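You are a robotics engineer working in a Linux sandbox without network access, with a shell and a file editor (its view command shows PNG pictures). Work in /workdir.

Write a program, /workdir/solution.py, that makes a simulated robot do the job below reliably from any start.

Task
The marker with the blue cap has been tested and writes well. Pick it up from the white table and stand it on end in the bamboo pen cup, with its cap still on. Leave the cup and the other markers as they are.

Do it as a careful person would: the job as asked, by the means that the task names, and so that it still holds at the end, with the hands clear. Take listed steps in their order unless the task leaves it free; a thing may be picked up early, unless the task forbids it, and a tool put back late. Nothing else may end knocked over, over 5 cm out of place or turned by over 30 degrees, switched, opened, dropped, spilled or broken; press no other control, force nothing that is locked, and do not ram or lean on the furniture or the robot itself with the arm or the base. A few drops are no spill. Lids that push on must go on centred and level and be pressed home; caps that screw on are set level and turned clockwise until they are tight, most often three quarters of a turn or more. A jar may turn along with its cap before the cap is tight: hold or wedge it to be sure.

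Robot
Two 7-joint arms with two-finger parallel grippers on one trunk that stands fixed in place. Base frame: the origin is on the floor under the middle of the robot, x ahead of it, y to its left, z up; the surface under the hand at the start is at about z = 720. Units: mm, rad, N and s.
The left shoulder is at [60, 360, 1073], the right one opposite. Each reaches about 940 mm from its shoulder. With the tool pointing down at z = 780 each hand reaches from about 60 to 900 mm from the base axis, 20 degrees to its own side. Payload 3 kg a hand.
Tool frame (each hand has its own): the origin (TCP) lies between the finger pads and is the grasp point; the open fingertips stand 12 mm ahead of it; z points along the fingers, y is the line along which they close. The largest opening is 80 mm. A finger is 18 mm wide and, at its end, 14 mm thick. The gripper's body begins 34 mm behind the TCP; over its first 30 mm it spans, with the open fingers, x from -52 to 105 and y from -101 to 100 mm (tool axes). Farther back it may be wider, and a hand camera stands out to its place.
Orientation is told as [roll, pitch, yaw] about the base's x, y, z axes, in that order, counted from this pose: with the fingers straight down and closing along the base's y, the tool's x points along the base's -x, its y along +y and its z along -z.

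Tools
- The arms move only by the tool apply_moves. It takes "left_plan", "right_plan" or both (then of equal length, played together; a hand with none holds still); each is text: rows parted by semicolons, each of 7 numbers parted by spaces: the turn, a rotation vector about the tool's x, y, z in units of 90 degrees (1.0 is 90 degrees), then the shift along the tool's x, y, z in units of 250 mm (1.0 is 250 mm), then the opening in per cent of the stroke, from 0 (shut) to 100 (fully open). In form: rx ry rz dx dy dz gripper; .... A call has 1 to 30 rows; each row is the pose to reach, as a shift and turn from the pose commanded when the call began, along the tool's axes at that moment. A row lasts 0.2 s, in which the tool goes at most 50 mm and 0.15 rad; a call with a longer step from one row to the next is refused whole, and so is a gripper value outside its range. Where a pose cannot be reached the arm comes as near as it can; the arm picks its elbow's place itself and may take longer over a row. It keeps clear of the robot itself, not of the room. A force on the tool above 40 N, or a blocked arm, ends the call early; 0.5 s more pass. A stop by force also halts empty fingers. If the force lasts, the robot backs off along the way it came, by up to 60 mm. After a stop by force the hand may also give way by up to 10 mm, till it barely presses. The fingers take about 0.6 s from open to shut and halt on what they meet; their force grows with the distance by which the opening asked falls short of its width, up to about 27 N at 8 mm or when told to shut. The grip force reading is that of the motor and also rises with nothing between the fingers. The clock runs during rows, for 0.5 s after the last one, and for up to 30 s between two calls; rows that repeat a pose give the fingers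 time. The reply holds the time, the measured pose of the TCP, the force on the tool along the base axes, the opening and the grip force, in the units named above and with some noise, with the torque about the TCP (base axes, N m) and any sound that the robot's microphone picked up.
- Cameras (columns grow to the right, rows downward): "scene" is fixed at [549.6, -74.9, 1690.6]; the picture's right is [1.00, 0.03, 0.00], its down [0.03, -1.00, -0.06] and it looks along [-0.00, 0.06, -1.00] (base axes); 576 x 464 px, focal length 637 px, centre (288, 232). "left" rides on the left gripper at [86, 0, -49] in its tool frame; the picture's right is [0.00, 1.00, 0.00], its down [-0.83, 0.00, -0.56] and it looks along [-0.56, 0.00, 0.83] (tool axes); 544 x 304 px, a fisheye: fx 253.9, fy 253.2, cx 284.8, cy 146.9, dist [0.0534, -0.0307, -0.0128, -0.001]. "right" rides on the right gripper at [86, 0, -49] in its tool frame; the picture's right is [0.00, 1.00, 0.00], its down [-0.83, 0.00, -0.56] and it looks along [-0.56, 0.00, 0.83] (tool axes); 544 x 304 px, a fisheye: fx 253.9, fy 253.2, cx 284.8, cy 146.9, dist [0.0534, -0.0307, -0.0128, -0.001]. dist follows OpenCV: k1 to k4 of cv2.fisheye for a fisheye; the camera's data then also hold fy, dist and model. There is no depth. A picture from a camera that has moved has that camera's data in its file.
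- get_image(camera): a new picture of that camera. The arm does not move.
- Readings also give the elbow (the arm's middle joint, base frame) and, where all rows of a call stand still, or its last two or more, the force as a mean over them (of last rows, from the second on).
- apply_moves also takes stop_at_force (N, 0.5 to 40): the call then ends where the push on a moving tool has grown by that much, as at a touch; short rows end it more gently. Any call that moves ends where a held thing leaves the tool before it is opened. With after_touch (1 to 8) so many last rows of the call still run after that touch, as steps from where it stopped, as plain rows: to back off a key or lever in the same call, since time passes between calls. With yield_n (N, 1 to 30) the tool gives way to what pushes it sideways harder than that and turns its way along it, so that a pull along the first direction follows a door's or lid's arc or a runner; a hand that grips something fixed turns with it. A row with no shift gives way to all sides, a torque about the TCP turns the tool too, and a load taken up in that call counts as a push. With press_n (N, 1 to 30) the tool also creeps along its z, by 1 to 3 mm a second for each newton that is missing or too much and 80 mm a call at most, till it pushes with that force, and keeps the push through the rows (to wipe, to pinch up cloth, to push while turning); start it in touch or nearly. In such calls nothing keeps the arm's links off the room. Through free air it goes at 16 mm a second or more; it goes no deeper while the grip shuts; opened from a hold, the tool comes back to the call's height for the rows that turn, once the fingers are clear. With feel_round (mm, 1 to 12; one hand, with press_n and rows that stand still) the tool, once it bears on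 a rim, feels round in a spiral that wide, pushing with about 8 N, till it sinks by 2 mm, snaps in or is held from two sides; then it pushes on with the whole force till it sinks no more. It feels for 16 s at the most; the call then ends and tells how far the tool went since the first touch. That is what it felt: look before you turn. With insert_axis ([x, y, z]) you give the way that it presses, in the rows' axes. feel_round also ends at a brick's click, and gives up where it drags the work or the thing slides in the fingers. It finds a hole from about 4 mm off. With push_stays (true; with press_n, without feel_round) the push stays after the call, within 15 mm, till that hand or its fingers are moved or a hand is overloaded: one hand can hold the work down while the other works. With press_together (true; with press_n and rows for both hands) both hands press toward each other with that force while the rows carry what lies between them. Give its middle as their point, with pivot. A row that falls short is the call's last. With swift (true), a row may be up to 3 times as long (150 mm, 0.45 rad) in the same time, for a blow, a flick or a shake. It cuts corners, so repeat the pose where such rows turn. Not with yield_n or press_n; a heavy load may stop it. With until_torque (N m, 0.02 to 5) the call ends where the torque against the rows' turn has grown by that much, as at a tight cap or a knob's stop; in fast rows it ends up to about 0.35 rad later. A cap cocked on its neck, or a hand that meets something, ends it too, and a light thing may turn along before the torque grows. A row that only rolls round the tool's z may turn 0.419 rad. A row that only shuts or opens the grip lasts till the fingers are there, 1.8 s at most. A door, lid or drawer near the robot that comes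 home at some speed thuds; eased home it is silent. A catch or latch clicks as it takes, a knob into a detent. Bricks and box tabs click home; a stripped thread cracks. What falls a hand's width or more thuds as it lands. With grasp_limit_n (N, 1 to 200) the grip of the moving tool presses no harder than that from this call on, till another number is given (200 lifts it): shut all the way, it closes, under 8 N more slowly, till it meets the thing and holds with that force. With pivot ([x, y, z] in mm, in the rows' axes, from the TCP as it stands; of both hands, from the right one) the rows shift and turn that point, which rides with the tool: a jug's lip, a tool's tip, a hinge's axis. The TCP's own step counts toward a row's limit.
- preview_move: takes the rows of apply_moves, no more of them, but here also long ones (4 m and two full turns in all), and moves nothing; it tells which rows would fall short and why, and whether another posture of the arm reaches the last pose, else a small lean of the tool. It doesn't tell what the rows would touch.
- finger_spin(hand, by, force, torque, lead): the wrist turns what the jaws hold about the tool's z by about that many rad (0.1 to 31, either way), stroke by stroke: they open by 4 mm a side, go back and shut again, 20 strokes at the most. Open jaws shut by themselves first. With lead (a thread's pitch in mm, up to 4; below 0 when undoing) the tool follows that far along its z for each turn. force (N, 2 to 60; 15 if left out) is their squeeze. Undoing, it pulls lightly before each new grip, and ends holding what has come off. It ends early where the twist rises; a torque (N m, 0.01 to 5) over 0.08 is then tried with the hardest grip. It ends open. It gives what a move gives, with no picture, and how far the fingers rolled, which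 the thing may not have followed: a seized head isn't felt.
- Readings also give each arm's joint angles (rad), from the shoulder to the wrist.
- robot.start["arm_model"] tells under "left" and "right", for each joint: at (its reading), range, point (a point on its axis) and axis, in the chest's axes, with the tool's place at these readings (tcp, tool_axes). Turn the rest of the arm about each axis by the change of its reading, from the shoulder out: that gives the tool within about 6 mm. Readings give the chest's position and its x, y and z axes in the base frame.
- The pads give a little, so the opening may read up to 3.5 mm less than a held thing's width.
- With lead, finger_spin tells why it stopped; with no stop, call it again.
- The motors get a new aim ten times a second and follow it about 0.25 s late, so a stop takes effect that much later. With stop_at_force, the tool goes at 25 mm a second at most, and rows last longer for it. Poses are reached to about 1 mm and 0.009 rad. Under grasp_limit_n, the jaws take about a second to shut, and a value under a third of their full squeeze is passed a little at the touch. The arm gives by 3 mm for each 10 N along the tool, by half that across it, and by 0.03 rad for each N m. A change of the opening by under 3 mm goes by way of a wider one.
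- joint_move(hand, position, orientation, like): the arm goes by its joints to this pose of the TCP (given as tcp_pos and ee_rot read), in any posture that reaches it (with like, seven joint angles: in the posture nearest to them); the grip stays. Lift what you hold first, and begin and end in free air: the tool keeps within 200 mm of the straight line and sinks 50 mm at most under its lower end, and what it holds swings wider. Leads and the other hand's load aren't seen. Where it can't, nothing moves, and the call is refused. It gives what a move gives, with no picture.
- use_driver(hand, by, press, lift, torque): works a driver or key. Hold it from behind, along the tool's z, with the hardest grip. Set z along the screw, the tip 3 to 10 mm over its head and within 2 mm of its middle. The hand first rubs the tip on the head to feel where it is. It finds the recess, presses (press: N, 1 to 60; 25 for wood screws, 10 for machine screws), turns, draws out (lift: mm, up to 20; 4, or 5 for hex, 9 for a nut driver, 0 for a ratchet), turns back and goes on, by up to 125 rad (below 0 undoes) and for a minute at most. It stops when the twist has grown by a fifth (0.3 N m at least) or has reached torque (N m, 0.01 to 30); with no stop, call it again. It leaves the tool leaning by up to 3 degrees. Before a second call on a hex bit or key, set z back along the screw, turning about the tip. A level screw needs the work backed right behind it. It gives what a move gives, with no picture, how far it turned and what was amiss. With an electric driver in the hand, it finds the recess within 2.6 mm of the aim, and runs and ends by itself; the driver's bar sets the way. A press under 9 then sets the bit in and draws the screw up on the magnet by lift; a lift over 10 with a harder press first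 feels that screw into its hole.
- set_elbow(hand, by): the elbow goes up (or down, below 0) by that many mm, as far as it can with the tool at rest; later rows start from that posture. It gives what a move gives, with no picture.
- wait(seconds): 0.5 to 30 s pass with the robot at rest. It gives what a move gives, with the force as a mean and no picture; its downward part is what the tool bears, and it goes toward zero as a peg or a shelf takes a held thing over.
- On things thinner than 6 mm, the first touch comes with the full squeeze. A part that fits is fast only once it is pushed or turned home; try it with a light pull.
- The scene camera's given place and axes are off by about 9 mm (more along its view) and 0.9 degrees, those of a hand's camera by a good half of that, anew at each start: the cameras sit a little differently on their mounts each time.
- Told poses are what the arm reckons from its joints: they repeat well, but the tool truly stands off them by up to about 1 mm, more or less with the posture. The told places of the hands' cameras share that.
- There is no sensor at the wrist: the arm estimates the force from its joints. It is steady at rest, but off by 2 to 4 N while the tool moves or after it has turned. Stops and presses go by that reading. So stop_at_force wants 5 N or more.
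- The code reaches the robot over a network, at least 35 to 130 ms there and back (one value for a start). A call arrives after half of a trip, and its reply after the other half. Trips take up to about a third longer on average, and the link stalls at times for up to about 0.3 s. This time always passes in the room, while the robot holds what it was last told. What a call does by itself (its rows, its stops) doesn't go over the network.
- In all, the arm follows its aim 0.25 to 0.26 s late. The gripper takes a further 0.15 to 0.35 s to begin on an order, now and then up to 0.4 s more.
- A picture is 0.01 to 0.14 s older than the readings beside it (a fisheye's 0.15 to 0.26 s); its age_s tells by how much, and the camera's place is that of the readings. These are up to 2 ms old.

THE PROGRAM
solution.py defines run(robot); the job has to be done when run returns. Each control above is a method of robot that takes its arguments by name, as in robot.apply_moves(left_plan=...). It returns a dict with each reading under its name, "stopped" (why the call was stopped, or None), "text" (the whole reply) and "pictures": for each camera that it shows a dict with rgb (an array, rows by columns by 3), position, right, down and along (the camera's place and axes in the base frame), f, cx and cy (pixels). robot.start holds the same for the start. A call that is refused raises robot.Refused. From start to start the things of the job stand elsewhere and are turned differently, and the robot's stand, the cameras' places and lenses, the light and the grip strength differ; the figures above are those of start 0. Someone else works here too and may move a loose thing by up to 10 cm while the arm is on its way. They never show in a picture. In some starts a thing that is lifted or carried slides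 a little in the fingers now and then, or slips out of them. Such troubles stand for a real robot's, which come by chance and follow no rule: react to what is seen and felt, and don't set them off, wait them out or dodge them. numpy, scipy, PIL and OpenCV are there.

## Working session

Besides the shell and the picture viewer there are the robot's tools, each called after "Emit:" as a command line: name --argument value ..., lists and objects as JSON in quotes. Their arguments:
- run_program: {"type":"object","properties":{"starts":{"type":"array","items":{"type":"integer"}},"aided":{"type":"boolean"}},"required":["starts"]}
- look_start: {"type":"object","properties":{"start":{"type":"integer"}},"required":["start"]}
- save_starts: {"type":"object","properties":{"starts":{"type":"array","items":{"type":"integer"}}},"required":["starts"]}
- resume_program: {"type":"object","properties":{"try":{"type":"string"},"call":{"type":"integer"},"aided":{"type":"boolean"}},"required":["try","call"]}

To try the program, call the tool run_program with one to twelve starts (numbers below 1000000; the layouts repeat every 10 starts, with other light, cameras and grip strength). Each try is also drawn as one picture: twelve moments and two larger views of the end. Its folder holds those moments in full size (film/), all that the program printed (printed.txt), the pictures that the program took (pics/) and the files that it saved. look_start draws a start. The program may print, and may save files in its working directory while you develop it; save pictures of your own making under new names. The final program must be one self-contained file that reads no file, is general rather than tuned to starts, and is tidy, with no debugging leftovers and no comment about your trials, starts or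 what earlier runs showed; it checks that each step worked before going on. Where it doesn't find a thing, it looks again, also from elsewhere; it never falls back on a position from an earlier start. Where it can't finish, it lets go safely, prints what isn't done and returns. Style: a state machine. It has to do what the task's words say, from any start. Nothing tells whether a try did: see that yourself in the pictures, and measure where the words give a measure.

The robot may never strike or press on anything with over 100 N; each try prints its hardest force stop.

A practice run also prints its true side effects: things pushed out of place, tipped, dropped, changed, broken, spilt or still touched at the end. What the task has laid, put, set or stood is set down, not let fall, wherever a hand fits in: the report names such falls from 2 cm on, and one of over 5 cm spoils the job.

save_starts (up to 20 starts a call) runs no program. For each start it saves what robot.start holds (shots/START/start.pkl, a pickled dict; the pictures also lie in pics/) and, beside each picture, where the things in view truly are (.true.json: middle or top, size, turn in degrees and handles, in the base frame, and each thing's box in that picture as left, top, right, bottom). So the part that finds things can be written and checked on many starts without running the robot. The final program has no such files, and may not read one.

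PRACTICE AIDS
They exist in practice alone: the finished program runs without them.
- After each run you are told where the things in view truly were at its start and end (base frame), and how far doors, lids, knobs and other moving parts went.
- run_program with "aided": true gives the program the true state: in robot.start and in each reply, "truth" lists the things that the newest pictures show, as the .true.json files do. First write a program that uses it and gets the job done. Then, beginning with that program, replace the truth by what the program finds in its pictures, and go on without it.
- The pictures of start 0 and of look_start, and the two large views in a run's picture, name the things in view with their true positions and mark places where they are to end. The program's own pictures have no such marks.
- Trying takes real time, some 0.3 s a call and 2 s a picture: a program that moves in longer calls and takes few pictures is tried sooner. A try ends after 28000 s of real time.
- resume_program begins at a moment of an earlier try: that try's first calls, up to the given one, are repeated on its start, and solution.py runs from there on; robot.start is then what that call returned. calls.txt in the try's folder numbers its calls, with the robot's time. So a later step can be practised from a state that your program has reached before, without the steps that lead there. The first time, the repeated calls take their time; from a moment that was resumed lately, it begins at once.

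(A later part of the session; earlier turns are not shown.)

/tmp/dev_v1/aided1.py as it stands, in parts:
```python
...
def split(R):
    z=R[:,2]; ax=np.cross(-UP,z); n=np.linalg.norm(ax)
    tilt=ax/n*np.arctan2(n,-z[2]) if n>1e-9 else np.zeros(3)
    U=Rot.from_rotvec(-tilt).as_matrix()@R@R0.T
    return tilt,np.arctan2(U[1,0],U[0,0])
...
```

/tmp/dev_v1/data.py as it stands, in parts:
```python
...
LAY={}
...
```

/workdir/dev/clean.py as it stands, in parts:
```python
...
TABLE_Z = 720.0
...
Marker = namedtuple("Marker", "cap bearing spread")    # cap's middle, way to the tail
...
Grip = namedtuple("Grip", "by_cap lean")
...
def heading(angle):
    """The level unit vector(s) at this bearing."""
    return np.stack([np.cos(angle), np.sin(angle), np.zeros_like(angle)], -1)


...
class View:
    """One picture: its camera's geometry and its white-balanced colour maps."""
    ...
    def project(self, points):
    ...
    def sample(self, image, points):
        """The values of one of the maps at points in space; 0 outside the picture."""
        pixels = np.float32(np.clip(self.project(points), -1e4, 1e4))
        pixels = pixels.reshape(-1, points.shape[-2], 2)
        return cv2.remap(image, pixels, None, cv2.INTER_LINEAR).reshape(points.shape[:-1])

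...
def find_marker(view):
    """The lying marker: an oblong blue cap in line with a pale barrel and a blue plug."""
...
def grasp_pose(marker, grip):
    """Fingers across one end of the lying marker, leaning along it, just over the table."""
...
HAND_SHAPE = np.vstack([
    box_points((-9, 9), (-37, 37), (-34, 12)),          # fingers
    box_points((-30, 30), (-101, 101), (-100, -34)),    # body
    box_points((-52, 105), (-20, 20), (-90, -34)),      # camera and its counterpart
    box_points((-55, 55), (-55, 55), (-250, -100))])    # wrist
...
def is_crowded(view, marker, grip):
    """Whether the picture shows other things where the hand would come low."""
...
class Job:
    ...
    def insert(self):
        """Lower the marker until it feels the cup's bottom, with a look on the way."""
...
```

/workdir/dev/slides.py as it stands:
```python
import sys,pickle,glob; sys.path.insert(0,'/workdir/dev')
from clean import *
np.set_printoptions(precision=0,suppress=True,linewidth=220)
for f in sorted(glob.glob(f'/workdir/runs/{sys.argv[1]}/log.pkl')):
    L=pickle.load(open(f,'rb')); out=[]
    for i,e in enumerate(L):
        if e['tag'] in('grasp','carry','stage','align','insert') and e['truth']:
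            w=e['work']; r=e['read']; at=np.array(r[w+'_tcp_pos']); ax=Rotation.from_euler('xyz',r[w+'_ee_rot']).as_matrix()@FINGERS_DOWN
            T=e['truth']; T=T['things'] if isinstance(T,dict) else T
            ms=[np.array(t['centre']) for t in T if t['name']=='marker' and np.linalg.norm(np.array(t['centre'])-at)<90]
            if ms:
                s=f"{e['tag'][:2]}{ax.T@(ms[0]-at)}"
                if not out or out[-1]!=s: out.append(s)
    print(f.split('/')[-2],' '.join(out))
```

Emit:
run_program --starts '[70,71,72,73,75,76,77,78,79]' --aided true

```text
start 70: the program ran to its end; ended at 65 s after 53 calls; force stops 0; side effects: none; picture: runs/016_start70/film.png
truly, at the start (base frame, mm): marker middle [534.0, 0.0, 728.0], turned -90.0 degrees; pen cup middle [735.0, -34.0, 773.0], turned 11.0 degrees; refill pot cap middle [505.0, -225.0, 772.0], turned -2.0 degrees; refill pot cap middle [510.0, -305.0, 772.0], turned -16.0 degrees; ink refill pot middle [505.0, -225.0, 748.0], turned -2.0 degrees; ink refill pot middle [510.0, -305.0, 748.0], turned -16.0 degrees; refill pot cap middle [500.0, -385.0, 772.0], turned -32.0 degrees; ruler middle [488.0, 290.0, 721.0], turned -88.0 degrees; marker middle [647.0, -267.0, 728.0], turned -30.0 degrees; ink refill pot middle [500.0, -385.0, 748.0], turned -32.0 degrees; marker cap middle [619.0, -315.0, 729.0], turned -30.0 degrees; marker cap middle [479.0, 0.0, 729.0], turned -90.0 degrees; marker cap middle [556.0, 438.0, 729.0], turned -70.0 degrees
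truly, at the end (base frame, mm): marker middle [727.0, -36.0, 795.0], turned 50.0 degrees; pen cup middle [735.0, -34.0, 773.0], turned 11.0 degrees; refill pot cap middle [505.0, -225.0, 772.0], turned -2.0 degrees; marker cap middle [727.0, -36.0, 850.0], turned 50.0 degrees; refill pot cap middle [510.0, -305.0, 772.0], turned -16.0 degrees; marker middle [647.0, -267.0, 728.0], turned -30.0 degrees; ink refill pot middle [505.0, -225.0, 748.0], turned -2.0 degrees; marker cap middle [619.0, -315.0, 729.0], turned -30.0 degrees; ink refill pot middle [510.0, -305.0, 748.0], turned -16.0 degrees; refill pot cap middle [500.0, -385.0, 772.0], turned -32.0 degrees; ink refill pot middle [500.0, -385.0, 748.0], turned -32.0 degrees; paper strip middle [731.0, 276.0, 724.0], its own corners [[582.0, 322.0, 720.0], [583.0, 229.0, 738.0], [880.0, 232.0, 733.0], [879.0, 326.0, 720.0]], 100% lying open; ruler middle [488.0, 290.0, 721.0], turned -88.0 degrees; marker cap middle [556.0, 438.0, 729.0], turned -70.0 degrees
INJECT shake [1, 60]
The blue marker stands in the pen cup.

start 71: the program ran to its end; ended at 143 s after 113 calls; force stops 0; side effects: none; picture: runs/016_start71/film.png
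truly, at the start (base frame, mm): marker middle [534.0, 50.0, 728.0], turned -90.0 degrees; pen cup middle [716.0, 171.0, 773.0], turned -113.0 degrees; refill pot cap middle [505.0, -175.0, 772.0], turned -2.0 degrees; refill pot cap middle [510.0, -255.0, 772.0], turned -16.0 degrees; ink refill pot middle [505.0, -175.0, 748.0], turned -2.0 degrees; ink refill pot middle [510.0, -255.0, 748.0], turned -16.0 degrees; refill pot cap middle [500.0, -335.0, 772.0], turned -32.0 degrees; ruler middle [488.0, 340.0, 721.0], turned -88.0 degrees; ink refill pot middle [500.0, -335.0, 748.0], turned -32.0 degrees; marker cap middle [619.0, -265.0, 729.0], turned -30.0 degrees; marker middle [647.0, -217.0, 728.0], turned -30.0 degrees; marker cap middle [479.0, 50.0, 729.0], turned -90.0 degrees; marker cap middle [556.0, 488.0, 729.0], turned -70.0 degrees
truly, at the end (base frame, mm): marker middle [717.0, 176.0, 795.0], turned 137.0 degrees; pen cup middle [716.0, 171.0, 773.0], turned -113.0 degrees; marker cap middle [717.0, 176.0, 850.0], turned 137.0 degrees; marker cap middle [556.0, 488.0, 729.0], turned -70.0 degrees; marker middle [608.0, 507.0, 728.0], turned -70.0 degrees; ruler middle [488.0, 340.0, 721.0], turned -88.0 degrees; paper strip middle [731.0, 326.0, 724.0], its own corners [[582.0, 372.0, 720.0], [583.0, 279.0, 738.0], [880.0, 282.0, 733.0], [879.0, 376.0, 720.0]], 100% lying open; marker cap middle [649.0, 550.0, 729.0], turned -90.0 degrees; marker middle [704.0, 550.0, 728.0], turned -90.0 degrees; marker cap middle [541.0, 618.0, 732.0], turned 2.0 degrees; refill pot cap middle [505.0, -175.0, 772.0], turned -2.0 degrees; ink refill pot middle [505.0, -175.0, 748.0], turned -2.0 degrees; marker middle [647.0, -217.0, 728.0], turned -30.0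 degrees; marker middle [508.0, 667.0, 731.0], turned -2.0 degrees; tray of untested markers middle [525.0, 670.0, 727.0], turned -90.0 degrees; marker middle [541.0, 673.0, 731.0], turned 2.0 degrees
INJECT shake [3, 90]
Setback: the marker cannot be stood in the cup as it is held
The blue marker stands in the pen cup.

start 72: the program ran to its end; ended at 74 s after 49 calls; force stops 0; side effects: none; picture: runs/016_start72/film.png
truly, at the start (base frame, mm): marker middle [534.0, -50.0, 728.0], turned -90.0 degrees; pen cup middle [717.0, -104.0, 773.0], turned 22.0 degrees; refill pot cap middle [505.0, -275.0, 772.0], turned -2.0 degrees; refill pot cap middle [510.0, -355.0, 772.0], turned -16.0 degrees; refill pot cap middle [500.0, -435.0, 772.0], turned -32.0 degrees; ink refill pot middle [505.0, -275.0, 748.0], turned -2.0 degrees; ink refill pot middle [510.0, -355.0, 748.0], turned -16.0 degrees; ruler middle [488.0, 240.0, 721.0], turned -88.0 degrees; ink refill pot middle [500.0, -435.0, 748.0], turned -32.0 degrees; marker cap middle [479.0, -50.0, 729.0], turned -90.0 degrees
truly, at the end (base frame, mm): marker middle [535.0, -58.0, 728.0], turned -89.0 degrees; pen cup middle [717.0, -104.0, 773.0], turned 22.0 degrees; refill pot cap middle [510.0, -355.0, 772.0], turned -16.0 degrees; refill pot cap middle [505.0, -275.0, 772.0], turned -2.0 degrees; refill pot cap middle [500.0, -435.0, 772.0], turned -32.0 degrees; ink refill pot middle [510.0, -355.0, 748.0], turned -16.0 degrees; ink refill pot middle [505.0, -275.0, 748.0], turned -2.0 degrees; ink refill pot middle [500.0, -435.0, 748.0], turned -32.0 degrees; ruler middle [488.0, 240.0, 721.0], turned -88.0 degrees; marker cap middle [556.0, 388.0, 729.0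], turned -70.0 degrees; marker cap middle [619.0, -365.0, 729.0], turned -30.0 degrees; marker middle [608.0, 407.0, 728.0], turned -70.0 degrees; marker cap middle [541.0, 518.0, 732.0], turned 2.0 degrees; marker middle [647.0, -317.0, 728.0], turned -30.0 degrees; marker middle [508.0, 567.0, 731.0], turned -2.0 degrees; marker cap middle [649.0, 450.0, 729.0], turned -90.0 degrees
INJECT giveup ['align']
Setback: forced
Not done: the blue marker does not stand in the pen cup; forced

start 73: the program ran to its end; ended at 76 s after 59 calls; force stops 0; side effects: none; picture: runs/016_start73/film.png
truly, at the start (base frame, mm): marker middle [534.0, -50.0, 728.0], turned -90.0 degrees; pen cup middle [752.0, 41.0, 773.0], turned -124.0 degrees; refill pot cap middle [505.0, -275.0, 772.0], turned -2.0 degrees; refill pot cap middle [510.0, -355.0, 772.0], turned -16.0 degrees; ink refill pot middle [505.0, -275.0, 748.0], turned -2.0 degrees; ink refill pot middle [510.0, -355.0, 748.0], turned -16.0 degrees; refill pot cap middle [500.0, -435.0, 772.0], turned -32.0 degrees; ink refill pot middle [500.0, -435.0, 748.0], turned -32.0 degrees; marker middle [647.0, -317.0, 728.0], turned -30.0 degrees; marker cap middle [479.0, -50.0, 729.0], turned -90.0 degrees; marker cap middle [619.0, -365.0, 729.0], turned -30.0 degrees; marker cap middle [556.0, 388.0, 729.0], turned -70.0 degrees; marker middle [608.0, 407.0, 728.0], turned -70.0 degrees; ruler middle [488.0, 240.0, 721.0], turned -88.0 degrees; marker cap middle [649.0, 450.0, 729.0], turned -90.0 degrees; paper strip middle [731.0, 226.0, 724.0], its own corners [[582.0, 272.0, 720.0], [583.0, 179.0, 738.0], [880.0, 182.0, 733.0], [879.0, 276.0, 720.0]], 100% lying open
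truly, at the end (base frame, mm): marker middle [754.0, 41.0, 795.0], turned 122.0 degrees; pen cup middle [752.0, 41.0, 773.0], turned -124.0 degrees; marker cap middle [754.0, 41.0, 850.0], turned 122.0 degrees; paper strip middle [731.0, 226.0, 724.0], its own corners [[582.0, 272.0, 720.0], [583.0, 179.0, 738.0], [880.0, 182.0, 733.0], [879.0, 276.0, 720.0]], 100% lying open; ruler middle [488.0, 240.0, 721.0], turned -88.0 degrees; marker cap middle [556.0, 388.0, 729.0], turned -70.0 degrees; marker middle [608.0, 407.0, 728.0], turned -70.0 degrees; marker cap middle [649.0, 450.0, 729.0], turned -90.0 degrees; marker middle [704.0, 450.0, 728.0], turned -90.0 degrees; refill pot cap middle [505.0, -275.0, 772.0], turned -2.0 degrees; marker middle [647.0, -317.0, 728.0], turned -30.0 degrees; ink refill pot middle [505.0, -275.0, 748.0], turned -2.0 degrees; marker cap middle [541.0, 518.0, 732.0], turned 2.0 degrees; refill pot cap middle [510.0, -355.0, 772.0], turned -16.0 degrees; marker cap middle [619.0, -365.0, 729.0], turned -30.0 degrees; edge clip middle [936.0, 308.0, 711.0], turned -90.0 degrees
INJECT shake [6, 100]
The blue marker stands in the pen cup.

start 75: the program ran to its end; ended at 139 s after 102 calls; force stops 0; side effects: none; picture: runs/016_start75/film.png
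truly, at the start (base frame, mm): marker middle [534.0, 0.0, 728.0], turned -90.0 degrees; pen cup middle [893.0, -9.0, 773.0], turned -101.0 degrees; refill pot cap middle [505.0, -225.0, 772.0], turned -2.0 degrees; refill pot cap middle [510.0, -305.0, 772.0], turned -16.0 degrees; refill pot cap middle [500.0, -385.0, 772.0], turned -32.0 degrees; ink refill pot middle [505.0, -225.0, 748.0], turned -2.0 degrees; ink refill pot middle [510.0, -305.0, 748.0], turned -16.0 degrees; ruler middle [488.0, 290.0, 721.0], turned -88.0 degrees; paper strip middle [731.0, 276.0, 724.0], its own corners [[582.0, 322.0, 720.0], [583.0, 229.0, 738.0], [880.0, 232.0, 733.0], [879.0, 326.0, 720.0]], 100% lying open; ink refill pot middle [500.0, -385.0, 748.0], turned -32.0 degrees; marker cap middle [619.0, -315.0, 729.0], turned -30.0 degrees; marker middle [647.0, -267.0, 728.0], turned -30.0 degrees; marker cap middle [556.0, 439.0, 729.0], turned -70.0 degrees; marker middle [608.0, 458.0, 728.0], turned -70.0 degrees; marker cap middle [479.0, 0.0, 729.0], turned -90.0 degrees; marker cap middle [649.0, 500.0, 729.0], turned -90.0 degrees
truly, at the end (base frame, mm): marker middle [880.0, -12.0, 801.0], turned -104.0 degrees; pen cup middle [893.0, -9.0, 773.0], turned -101.0 degrees; paper strip middle [731.0, 276.0, 724.0], its own corners [[582.0, 322.0, 720.0], [583.0, 229.0, 738.0], [880.0, 232.0, 733.0], [879.0, 326.0, 720.0]], 100% lying open; marker middle [647.0, -267.0, 728.0], turned -30.0 degrees; edge clip middle [936.0, 358.0, 711.0], turned -90.0 degrees; marker cap middle [619.0, -315.0, 729.0], turned -30.0 degrees; refill pot cap middle [505.0, -225.0, 772.0], turned -2.0 degrees; ruler middle [488.0, 290.0, 721.0], turned -88.0 degrees; ink refill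 pot middle [505.0, -225.0, 748.0], turned -2.0 degrees; marker middle [608.0, 458.0, 728.0], turned -70.0 degrees; refill pot cap middle [510.0, -305.0, 772.0], turned -16.0 degrees; marker middle [704.0, 500.0, 728.0], turned -90.0 degrees; marker cap middle [556.0, 439.0, 729.0], turned -70.0 degrees; marker cap middle [649.0, 500.0, 729.0], turned -90.0 degrees; ink refill pot middle [510.0, -305.0, 748.0], turned -16.0 degrees; refill pot cap middle [500.0, -385.0, 772.0], turned -32.0 degrees
INJECT shake [2, 100]
Setback: the marker cannot be stood in the cup as it is held
The blue marker stands in the pen cup.

start 76: the program ran to its end; ended at 66 s after 58 calls; force stops 0; side effects: none; picture: runs/016_start76/film.png
truly, at the start (base frame, mm): marker middle [584.0, 50.0, 728.0], turned -90.0 degrees; pen cup middle [817.0, -26.0, 773.0], turned -111.0 degrees; refill pot cap middle [555.0, -175.0, 772.0], turned -2.0 degrees; refill pot cap middle [560.0, -255.0, 772.0], turned -16.0 degrees; refill pot cap middle [550.0, -335.0, 772.0], turned -32.0 degrees; ink refill pot middle [555.0, -175.0, 748.0], turned -2.0 degrees; ink refill pot middle [560.0, -255.0, 748.0], turned -16.0 degrees; ink refill pot middle [550.0, -335.0, 748.0], turned -32.0 degrees; marker cap middle [529.0, 50.0, 729.0], turned -90.0 degrees; ruler middle [538.0, 340.0, 721.0], turned -88.0 degrees; marker cap middle [669.0, -265.0, 729.0], turned -30.0 degrees; marker middle [697.0, -217.0, 728.0], turned -30.0 degrees
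truly, at the end (base frame, mm): marker middle [813.0, -31.0, 795.0], turned 53.0 degrees; pen cup middle [817.0, -26.0, 773.0], turned -111.0 degrees; marker cap middle [813.0, -31.0, 850.0], turned 53.0 degrees; marker middle [697.0, -217.0, 728.0], turned -30.0 degrees; refill pot cap middle [560.0, -255.0, 772.0], turned -16.0 degrees; marker cap middle [669.0, -265.0, 729.0], turned -30.0 degrees; refill pot cap middle [555.0, -175.0, 772.0], turned -2.0 degrees; ink refill pot middle [560.0, -255.0, 748.0], turned -16.0 degrees; ink refill pot middle [555.0, -175.0, 748.0], turned -2.0 degrees; ink refill pot middle [550.0, -335.0, 748.0], turned -32.0 degrees; paper strip middle [781.0, 326.0, 724.0], its own corners [[632.0, 372.0, 720.0], [633.0, 279.0, 738.0], [930.0, 282.0, 733.0], [929.0, 376.0, 720.0]], 100% lying open; ruler middle [538.0, 340.0, 721.0], turned -88.0 degrees
INJECT cup ['stage', -60, 60]
The cup has been moved.
The blue marker stands in the pen cup.

start 77: the program ran to its end; ended at 21 s after 30 calls; force stops 0; side effects: none; picture: runs/016_start77/film.png
truly, at the start (base frame, mm): marker middle [534.0, 50.0, 728.0], turned -90.0 degrees; pen cup middle [706.0, 142.0, 773.0], turned -13.0 degrees; refill pot cap middle [505.0, -175.0, 772.0], turned -2.0 degrees; refill pot cap middle [510.0, -255.0, 772.0], turned -16.0 degrees; ink refill pot middle [505.0, -175.0, 748.0], turned -2.0 degrees; ink refill pot middle [510.0, -255.0, 748.0], turned -16.0 degrees; refill pot cap middle [500.0, -335.0, 772.0], turned -32.0 degrees; marker cap middle [619.0, -265.0, 729.0], turned -30.0 degrees; marker middle [647.0, -217.0, 728.0], turned -30.0 degrees; ink refill pot middle [500.0, -335.0, 748.0],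 turned -32.0 degrees; ruler middle [488.0, 340.0, 721.0], turned -88.0 degrees; marker cap middle [556.0, 488.0, 729.0], turned -70.0 degrees; paper strip middle [731.0, 326.0, 724.0], its own corners [[582.0, 372.0, 720.0], [583.0, 279.0, 738.0], [880.0, 282.0, 733.0], [879.0, 376.0, 720.0]], 100% lying open; marker cap middle [479.0, 50.0, 729.0], turned -90.0 degrees; marker middle [608.0, 507.0, 728.0], turned -70.0 degrees; marker cap middle [649.0, 550.0, 729.0], turned -90.0 degrees
truly, at the end (base frame, mm): marker middle [534.0, 50.0, 728.0], turned -90.0 degrees; pen cup middle [706.0, 142.0, 773.0], turned -13.0 degrees; marker cap middle [479.0, 50.0, 729.0], turned -90.0 degrees; refill pot cap middle [505.0, -175.0, 772.0], turned -2.0 degrees; ruler middle [488.0, 340.0, 721.0], turned -88.0 degrees; ink refill pot middle [505.0, -175.0, 748.0], turned -2.0 degrees; marker middle [647.0, -217.0, 728.0], turned -30.0 degrees; refill pot cap middle [510.0, -255.0, 772.0], turned -16.0 degrees; marker cap middle [556.0, 488.0, 729.0], turned -70.0 degrees; ink refill pot middle [510.0, -255.0, 748.0], turned -16.0 degrees; marker cap middle [619.0, -265.0, 729.0], turned -30.0 degrees; marker middle [608.0, 507.0, 728.0], turned -70.0 degrees; paper strip middle [731.0, 326.0, 724.0], its own corners [[582.0, 372.0, 720.0], [583.0, 279.0, 738.0], [880.0, 282.0, 733.0], [879.0, 376.0, 720.0]], 100% lying open
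INJECT grip [1]
Setback: the marker cannot be reached with this grip
Not done: the blue marker does not stand in the pen cup; no way was found from the marker to the cup

start 78: the program ran to its end; ended at 76 s after 66 calls; force stops 0; side effects: none; picture: runs/016_start78/film.png
truly, at the start (base frame, mm): marker middle [584.0, -50.0, 728.0], turned -90.0 degrees; pen cup middle [747.0, -97.0, 773.0], turned 66.0 degrees; refill pot cap middle [555.0, -275.0, 772.0], turned -2.0 degrees; refill pot cap middle [560.0, -355.0, 772.0], turned -16.0 degrees; refill pot cap middle [550.0, -435.0, 772.0], turned -32.0 degrees; ink refill pot middle [555.0, -275.0, 748.0], turned -2.0 degrees; ink refill pot middle [560.0, -355.0, 748.0], turned -16.0 degrees; ink refill pot middle [550.0, -435.0, 748.0], turned -32.0 degrees; ruler middle [538.0, 240.0, 721.0], turned -88.0 degrees; paper strip middle [781.0, 226.0, 724.0], its own corners [[632.0, 272.0, 720.0], [633.0, 179.0, 738.0], [930.0, 182.0, 733.0], [929.0, 276.0, 720.0]], 100% lying open; marker cap middle [669.0, -365.0, 729.0], turned -30.0 degrees; marker cap middle [606.0, 388.0, 729.0], turned -70.0 degrees; marker middle [658.0, 407.0, 728.0], turned -70.0 degrees; marker middle [697.0, -317.0, 728.0], turned -30.0 degrees
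truly, at the end (base frame, mm): marker middle [751.0, -93.0, 795.0], turned 66.0 degrees; pen cup middle [747.0, -97.0, 773.0], turned 66.0 degrees; refill pot cap middle [555.0, -275.0, 772.0], turned -2.0 degrees; refill pot cap middle [560.0, -355.0, 772.0], turned -16.0 degrees; marker cap middle [751.0, -93.0, 850.0], turned 66.0 degrees; ink refill pot middle [555.0, -275.0, 748.0], turned -2.0 degrees; marker middle [697.0, -317.0, 728.0], turned -30.0 degrees; ink refill pot middle [560.0, -355.0, 748.0], turned -16.0 degrees; marker cap middle [669.0, -365.0, 729.0], turned -30.0 degrees; refill pot cap middle [550.0, -435.0, 772.0], turned -32.0 degrees; ink refill pot middle [550.0, -435.0, 748.0], turned -32.0 degrees; paper strip middle [781.0, 226.0, 724.0], its own corners [[632.0, 272.0, 720.0], [633.0, 179.0, 738.0], [930.0, 182.0, 733.0], [929.0, 276.0, 720.0]], 100% lying open; ruler middle [538.0, 240.0, 721.0], turned -88.0 degrees; marker cap middle [606.0, 388.0, 729.0], turned -70.0 degrees; marker middle [658.0, 407.0, 728.0], turned -70.0 degrees
INJECT cup ['align', 40, -70]
The cup has been moved.
The blue marker stands in the pen cup.

start 79: the program ran to its end; ended at 50 s after 52 calls; force stops 0; side effects: none; picture: runs/016_start79/film.png
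truly, at the start (base frame, mm): marker middle [584.0, 0.0, 728.0], turned -90.0 degrees; pen cup middle [810.0, 56.0, 773.0], turned 59.0 degrees; refill pot cap middle [555.0, -225.0, 772.0], turned -2.0 degrees; refill pot cap middle [560.0, -305.0, 772.0], turned -16.0 degrees; ink refill pot middle [555.0, -225.0, 748.0], turned -2.0 degrees; ink refill pot middle [560.0, -305.0, 748.0], turned -16.0 degrees; refill pot cap middle [550.0, -385.0, 772.0], turned -32.0 degrees; marker middle [697.0, -267.0, 728.0], turned -30.0 degrees; marker cap middle [669.0, -315.0, 729.0], turned -30.0 degrees; marker cap middle [529.0, 0.0, 729.0], turned -90.0 degrees; ruler middle [538.0, 290.0, 721.0], turned -88.0 degrees; ink refill pot middle [550.0, -385.0, 748.0], turned -32.0 degrees
truly, at the end (base frame, mm): marker middle [584.0, 0.0, 728.0], turned -90.0 degrees; pen cup middle [810.0, 56.0, 773.0], turned 59.0 degrees; refill pot cap middle [560.0, -305.0, 772.0], turned -16.0 degrees; refill pot cap middle [550.0, -385.0, 772.0], turned -32.0 degrees; refill pot cap middle [555.0, -225.0, 772.0], turned -2.0 degrees; ink refill pot middle [560.0, -305.0, 748.0], turned -16.0 degrees; ink refill pot middle [550.0, -385.0, 748.0], turned -32.0 degrees; ink refill pot middle [555.0, -225.0, 748.0], turned -2.0 degrees; ruler middle [538.0, 290.0, 721.0], turned -88.0 degrees; marker cap middle [606.0, 438.0, 729.0], turned -70.0 degrees; marker cap middle [669.0, -315.0, 729.0], turned -30.0 degrees; marker middle [658.0, 457.0, 728.0], turned -70.0 degrees; marker middle [697.0, -267.0, 728.0], turned -30.0 degrees; marker cap middle [591.0, 568.0, 732.0], turned 2.0 degrees
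INJECT blind []
Not done: the blue marker does not stand in the pen cup; the marker was not found
```

```bash
cd /workdir; python3 dev/slides.py '016_start7[0135]' | cut -c1-330; for s in 71 73 75; do grep -E "^(ALIGN|INSERT|LAY|PLAN|APPR|>>)" runs/016_start$s/notes.txt | sed -E 's/np.float64//g; s/array//g' | cut -c1-190 | head -14; done; grep -A14 "^LAY" runs/016_start75/notes.txt | cut -c1-200; grep -A12 "^PLAN" runs/016_start75/notes.txt | tail -13 | cut -c1-170
```

```text
016_start70 gr[40.  0. 35.] ca[40.  1. 36.] st[41. -1. 35.] st[41.  0. 35.] al[40.  0. 35.] al[40.  1. 35.] in[40.  0. 36.]
016_start71 gr[42. -1. 38.] ca[11.  0. 59.] st[11. -0. 59.] st[11. -0. 58.] al[10.  0. 58.] gr[42. -0. 38.] ca[43. -0. 38.] st[42. -1. 38.] st[43. -0. 38.] st[42. -1. 38.] al[42. -1. 39.] al[43. -0. 38.] in[42. -0. 38.]
016_start73 gr[39.  0. 37.] ca[39. -0. 37.] st[39. -0. 36.] st[38. -1. 36.] al[39. -1. 36.] al[38. -1. 37.] in[39. -1. 37.]
016_start75 gr[40. -0. 37.] ca[ 8. -0. 58.] st[ 8.  0. 58.] st[ 9. -1. 58.] al[ 8. -0. 58.] ca[29.  0. 29.] st[29.  0. 29.] al[29. -1. 29.] al[29.  0. 29.] in[29. -0. 29.]
PLAN | marker (([482.99,  53.98]), 0.3) cup [720.78 173.22] wall 965 grip None hold None veer None
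APPROACH | marker (([482.99,  53.98]), 0.3) cup [720.78 173.22] wall 965 grip (True, 33) hold None veer None
APPROACH | marker (([476.67,  45.16]), -0.5) cup [720.78 173.22] wall 965 grip (True, 33) hold None veer None
>> INJECT shake [3, 90]
ALIGN | marker (([476.55,  44.8 ]), -0.6) cup [716.66 177.7 ] wall 965 grip (True, 33) hold (([-4.61, -0.  ,  7.1 ]), (57.0), 119) veer -0.0
ALIGN | marker (([476.55,  44.8 ]), -0.6) cup [716.66 177.7 ] wall 965 grip (True, 33) hold (([-4.61, -0.  ,  7.1 ]), (10.5), 119) veer 12
>> Setback: the marker cannot be stood in the cup as it is held
LAY_DOWN | marker (([476.55,  44.8 ]), -0.6) cup [716.66 177.7 ] wall 965 grip (True, 33) hold (([-1.76, -0.  ,  5.51]), (10.5), 119) veer 12
PLAN | marker (([484.22,  48.43]), -0.2) cup [719.86 173.8 ] wall 965 grip (True, 33) hold (([-1.76, -0.  ,  5.51]), (10.5), 119) veer 12
APPROACH | marker (([484.22,  48.43]), -0.2) cup [719.86 173.8 ] wall 965 grip (True, 33) hold (([-1.76, -0.  ,  5.51]), (10.5), 119) veer 12
APPROACH | marker (([478.8,  38.8]), -0.4) cup [719.86 173.8 ] wall 965 grip (True, 33) hold (([-1.76, -0.  ,  5.51]), (10.5), 119) veer 12
ALIGN | marker (([478.17,  39.06]), -0.4) cup [717.3  178.29] wall 965 grip (True, 33) hold (([-4.61, -0.  ,  7.1 ]), (57.0), 119) veer -0.0
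ALIGN | marker (([478.17,  39.06]), -0.4) cup [717.3  178.29] wall 965 grip (True, 33) hold (([-2.97, -0.  , 10.07]), (57.0), 119) veer 0.0
INSERT | marker (([478.17,  39.06]), -0.4) cup [717.3  178.29] wall 965 grip (True, 33) hold (([-3.81, -0.  ,  9.52]), (57.0), 119) veer 0.0
PLAN | marker (([481.39, -54.82]), 1.0) cup [749.87  37.19] wall 952 grip None hold None veer None
APPROACH | marker (([481.39, -54.82]), 1.0) cup [749.87  37.19] wall 952 grip (True, 33) hold None veer None
APPROACH | marker (([480.05, -49.78]), -0.3) cup [749.87  37.19] wall 952 grip (True, 33) hold None veer None
>> INJECT shake [6, 100]
ALIGN | marker (([479.6 , -49.94]), -0.2) cup [748.23  37.51] wall 952 grip (True, 33) hold (([-4.61, -0.  ,  7.1 ]), (57.0), 119) veer -0.0
ALIGN | marker (([479.6 , -49.94]), -0.2) cup [748.23  37.51] wall 952 grip (True, 33) hold (([-2.95, -0.  ,  4.47]), (57.0), 119) veer 0.0
INSERT | marker (([479.6 , -49.94]), -0.2) cup [748.23  37.51] wall 952 grip (True, 33) hold (([-3.79, -0.  ,  3.92]), (57.0), 119) veer 0.0
>> The blue marker stands in the pen cup.
PLAN | marker (([476.61,  13.06]), -0.8) cup [892.58  -3.4 ] wall 954 grip None hold None veer None
APPROACH | marker (([476.61,  13.06]), -0.8) cup [892.58  -3.4 ] wall 954 grip (True, 33) hold None veer None
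APPROACH | marker (([479.34,   0.67]), -0.6) cup [892.58  -3.4 ] wall 954 grip (True, 33) hold None veer None
>> INJECT shake [2, 100]
ALIGN | marker (([478.1 ,   0.76]), -0.6) cup [892.69  -8.32] wall 954 grip (True, 33) hold (([-4.61, -0.  ,  7.1 ]), (57.0), 119) veer -0.0
>> Setback: the marker cannot be stood in the cup as it is held
LAY_DOWN | marker (([478.1 ,   0.76]), -0.6) cup [892.69  -8.32] wall 954 grip (True, 33) hold (([-4.61, -0.  ,  7.1 ]), (9.0), 123) veer -0.0
PLAN | marker (([479.4 ,  19.95]), -1.7) cup [893.64  -5.73] wall 954 grip (True, 33) hold (([-4.61, -0.  ,  7.1 ]), (9.0), 123) veer -0.0
APPROACH | marker (([479.4 ,  19.95]), -1.7) cup [893.64  -5.73] wall 954 grip (False, 33) hold (([-4.61, -0.  ,  7.1 ]), (9.0), 123) veer -0.0
APPROACH | marker (([474.87,   5.94]), -1.3) cup [893.64  -5.73] wall 954 grip (False, 33) hold (([-4.61, -0.  ,  7.1 ]), (9.0), 123) veer -0.0
ALIGN | marker (([474.89,   5.75]), -1.3) cup [892.27  -7.32] wall 954 grip (False, 33) hold (([-4.61, -0.  ,  7.1 ]), (57.0), 119) veer -0.0
ALIGN | marker (([474.89,   5.75]), -1.3) cup [892.27  -7.32] wall 954 grip (False, 33) hold (([-12.95,  -0.  ,   6.93]), (57.0), 119) veer 0.0
INSERT | marker (([474.89,   5.75]), -1.3) cup [892.27  -7.32] wall 954 grip (False, 33) hold (([-13.79,  -0.  ,   6.38]), (57.0), 119) veer 0.0
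>> The blue marker stands in the pen cup.
LAY_DOWN | marker (array([478.1 ,   0.76]), -0.6) cup [892.69  -8.32] wall 954 grip (True, 33) hold (array([-4.61, -0.  ,  7.1 ]), np.float64(9.0), 123) veer -0.0
    preview left_plan every row is in reach
    apply_moves left t 51.7 [745.8, 219.5, 1034.1] [0.075, 0.361, 0.037, 1.801, 0.873, 0.785, -1.604] F [3.0, -3.0, -2.7] open 80.1 0.1 
    joint_move left t 54.8 [439.9, 330.4, 1080.3] [0.061, -0.522, 0.017, 2.564, 0.007, 1.101, 0.073] F [0.2, 0.1, -1.1] open 80.1 0.1 
    preview right_plan every row is in reach
    apply_moves right t 60.1 [496.1, -2.2, 975.4] [0.663, 0.07, 0.031, 2.356, -1.002, 0.424, -1.452] F [-0.3, -0.3, 0.4] open 15.9 39.7 
    apply_moves right t 61.1 [480.6, -0.2, 975.5] [0.674, 0.045, 0.051, 2.381, -0.991, 0.454, -1.548] F [-0.8, -0.6, 0.8] open 15.9 40.4 
    wait right t 62.2 [480.7, -0.1, 975.5] [0.674, 0.045, 0.051, 2.381, -0.991, 0.454, -1.548] F [0.4, -0.7, 0.6] open 15.9 40.1 
    apply_moves right t 67.6 [480.7, -0.4, 861.8] [0.696, 0.318, -0.005, 2.302, -1.419, 0.361, -1.112] F [-1.4, -1.4, -1.4] open 15.9 38.6 
    apply_moves right t 70.5 [480.7, -0.5, 816.6] [0.71, 0.436, -0.023, 2.244, -1.576, 0.349, -0.941] F [-0.4, 1.7, -1.1] open 15.9 40.1 stopped in row 11 (right hand): the force on the tool changed b
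    apply_moves right t 71.7 [481.2, -0.2, 813.0] [0.714, 0.445, -0.024, 2.238, -1.6, 0.354, -0.915] F [-0.4, 0.1, 1.8] open 15.9 40.5 stopped in row 3 (right hand): the force on the tool changed by a
    apply_moves right t 74.8 [480.3, -0.2, 764.3] [0.717, 0.576, -0.026, 2.164, -1.728, 0.353, -0.768] F [0.6, 0.5, 0.6] open 15.6 40.0 stopped in row 12 (right hand): the force on the tool changed by
    apply_moves right t 76.6 [480.6, 0.2, 739.2] [0.721, 0.644, -0.023, 2.122, -1.808, 0.367, -0.679] F [-1.3, 1.9, 1.7] open 15.6 40.1 
    apply_moves right t 78.0 [480.3, -0.4, 737.7] [0.717, 0.648, -0.023, 2.122, -1.787, 0.358, -0.705] F [0.5, 0.3, -0.7] open 45.8 0.1 
PARK | marker (array([478.1 ,   0.76]), -0.6) cup [892.69  -8.32] wall 954 grip (True, 33) hold (array([-4.61, -0.  ,  7.1 ]), np.float64(9.0), 123) veer -0.0
PLAN | marker (array([479.4 ,  19.95]), -1.7) cup [893.64  -5.73] wall 954 grip (True, 33) hold (array([-4.61, -0.  ,  7.1 ]), np.float64(9.0), 123) veer -0.0
    preview right_plan every row is in reach
    preview right_plan every row is in reach
    apply_moves right t 90.7 [581.7, 16.5, 885.7] [0.363, 0.838, 0.248, 1.29, 0.127, 1.518, 0.567] F [3.9, -0.9, 2.1] open 45.8 0.0 
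APPROACH | marker (array([479.4 ,  19.95]), -1.7) cup [893.64  -5.73] wall 954 grip (False, 33) hold (array([-4.61, -0.  ,  7.1 ]), np.float64(9.0), 123) veer -0.0
    picture right 15
    preview right_plan every row is in reach
    apply_moves right t 91.8 [576.9, 4.4, 886.0] [0.342, 0.792, 0.248, 1.37, 0.136, 1.482, 0.541] F [2.0, -0.5, 0.2] open 45.8 0.1 
    apply_moves right t 95.3 [576.3, 3.3, 816.6] [0.356, 0.904, 0.232, 1.358, 0.117, 1.391, 0.52] F [1.3, -1.8, 2.7] open 45.8 0.1 
APPROACH | marker (array([474.87,   5.94]), -1.3) cup [893.64  -5.73] wall 954 grip (False, 33) hold (array([-4.61, -0.  ,  7.1 ]), np.float64(9.0), 123) veer -0.0
    picture right 16
GRASP | marker (array([474.89,   5.75]), -1.3) cup [893.64  -5.73] wall 954 grip (False, 33) hold (array([-4.61, -0.  ,  7.1 ]), np.float64(9.0), 123) veer -0.0
    apply_moves right t 98.5 [576.6, 2.9, 757.4] [0.37, 1.016, 0.22, 1.316, 0.106, 1.323, 0.503] F [-3.1, 0.0, -1.9] open 45.8 0.0 
```

View /workdir/runs/016_start75/film.png

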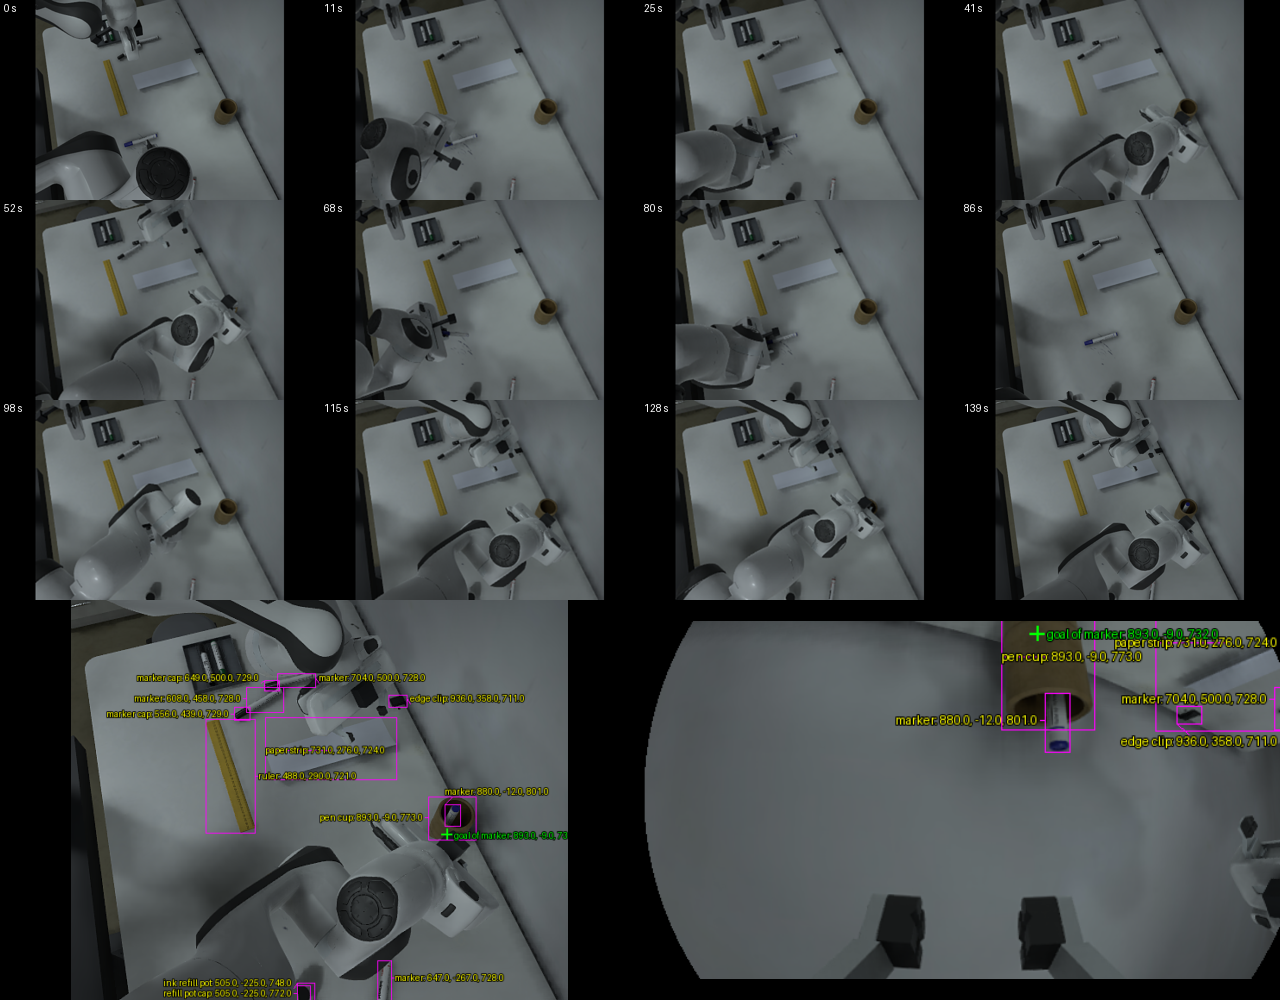

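```bash
cd /workdir; cat > /tmp/a.py <<'E'
import sys,pickle,glob; sys.path.insert(0,'/workdir/dev')
from clean import *
from PIL import Image
ims=[]; n=0
for f in sorted(glob.glob('/workdir/runs/01[0-9]*/log.pkl')):
    L=pickle.load(open(f,'rb'))
    for i,e in enumerate(L[:30]):
        if e['tag']=='survey' and e['cam']=='scene':
            v=View(e['pic']); ms=[m for m in (find_marker(View(x['pic'])) for x in L[i:i+3]) if m]
            if not ms: continue
            m=min(ms,key=lambda m:m.spread); n+=1
            c=[is_crowded(v,m,Grip(b,np.radians(a))) for b in(True,False) for a in(33,40)]
            if c[0]:
                print(f.split('/')[-2],i,c)
                g=grasp_pose(m,Grip(True,np.radians(33))); p=g.at+HAND_SHAPE*[1.1,1.1,1]@g.axes.T; p=p[p[:,2]<TABLE_Z+70]; p=p[np.abs((p-m.cap)@heading(m.bearing+np.pi/2))>35]; p[:,2]=770
                x=e['pic']['rgb']; x=np.clip(x*(210/np.percentile(x,90)),0,255).astype('uint8'); x[v.clutter>0,1]//=2
                for q in v.project(p): cv2.circle(x,tuple(int(k) for k in q),1,(0,255,0),-1)
                ims.append(x)
print(n); Image.fromarray(np.hstack(ims[-3:])).save('/tmp/s.png')
E
python3 /tmp/a.py
```

```text
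012_start34 6 [True, True, False, False]
012_start39 8 [True, True, False, False]
014_start66 0 [True, True, False, False]
014_start66 4 [True, True, False, False]
014_start66 8 [True, True, True, False]
014_start66 12 [True, True, False, False]
014_start66 24 [True, True, False, False]
016_start75 12 [True, False, False, False]
016_start78 0 [True, True, True, True]
65
```

View /tmp/s.png

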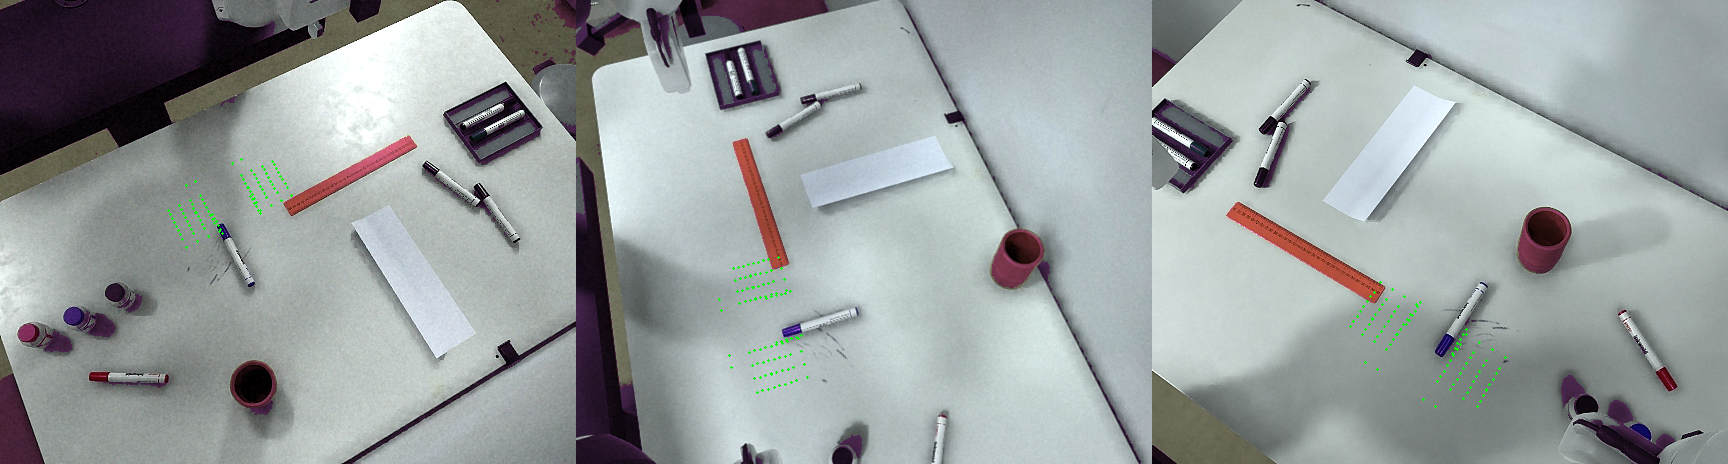

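```bash
cd /workdir; cat > /tmp/a.py <<'E'
import sys,pickle,glob; sys.path.insert(0,'/workdir/dev')
from clean import *
from data import LAY
def crowded(views,marker,grip,z,grow,which):
    grasp = grasp_pose(marker, grip)
    points = grasp.at + HAND_SHAPE * [1.1, 1.1, 1] @ grasp.axes.T
    points = points[points[:, 2] < TABLE_Z + 70]
    points = points[np.abs((points - marker.cap) @ heading(marker.bearing + np.pi / 2)) > 35]
    points[:, 2] = TABLE_Z + z
    hits=[views[k].sample(cv2.dilate(views[k].clutter,np.ones((grow[k>0],)*2)),points) for k in which]
    return np.min(hits,0).max()>0.5
sets=[]
for f in sorted(glob.glob('/workdir/runs/01[0-9]*/log.pkl')):
    L=pickle.load(open(f,'rb')); s=int(f.split('start')[1].split('/')[0])
    if len(L)<3: continue
    V=[View(x['pic']) for x in L[:3]]; m=min([m for m in map(find_marker,V) if m],key=lambda m:m.spread); sets.append((V,m,LAY[s%10][0]-[534,0,728]))
g=Grip(True,np.radians(33)); rng=np.random.default_rng(0)
for z,grow,which in ((45,(1,1),(0,1,2)),(45,(7,5),(0,1,2)),(45,(11,7),(0,1,2)),(45,(15,5),(0,1,2)),(45,(1,3),(1,2)),(45,(1,5),(1,2)),(40,(1,7),(1,2))):
    fa=[crowded(V,m,g,z,grow,which) for V,m,o in sets]; hit=[]
    for V,m,o in sets:
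        for _ in range(3):
            b=rng.uniform(-.5,.5); pot=np.array([505,-225,728.5])+o
            cap=pot+heading(b)*rng.uniform(25,55)+heading(b+np.pi/2)*rng.uniform(70,110)+(m.cap-(o+[479,0,728.5]))
            hit.append(crowded(V,Marker(cap,b,1),g,z,grow,which))
    print(z,grow,which,'false',sum(fa),'/',len(fa),'hit',round(np.mean(hit),2))
E
python3 /tmp/a.py
```

```text
45 (1, 1) (0, 1, 2) false 0 / 41 hit 0.86
45 (7, 5) (0, 1, 2) false 0 / 41 hit 0.98
45 (11, 7) (0, 1, 2) false 0 / 41 hit 1.0
45 (15, 5) (0, 1, 2) false 0 / 41 hit 0.99
45 (1, 3) (1, 2) false 0 / 41 hit 1.0
45 (1, 5) (1, 2) false 0 / 41 hit 1.0
40 (1, 7) (1, 2) false 0 / 41 hit 1.0
```

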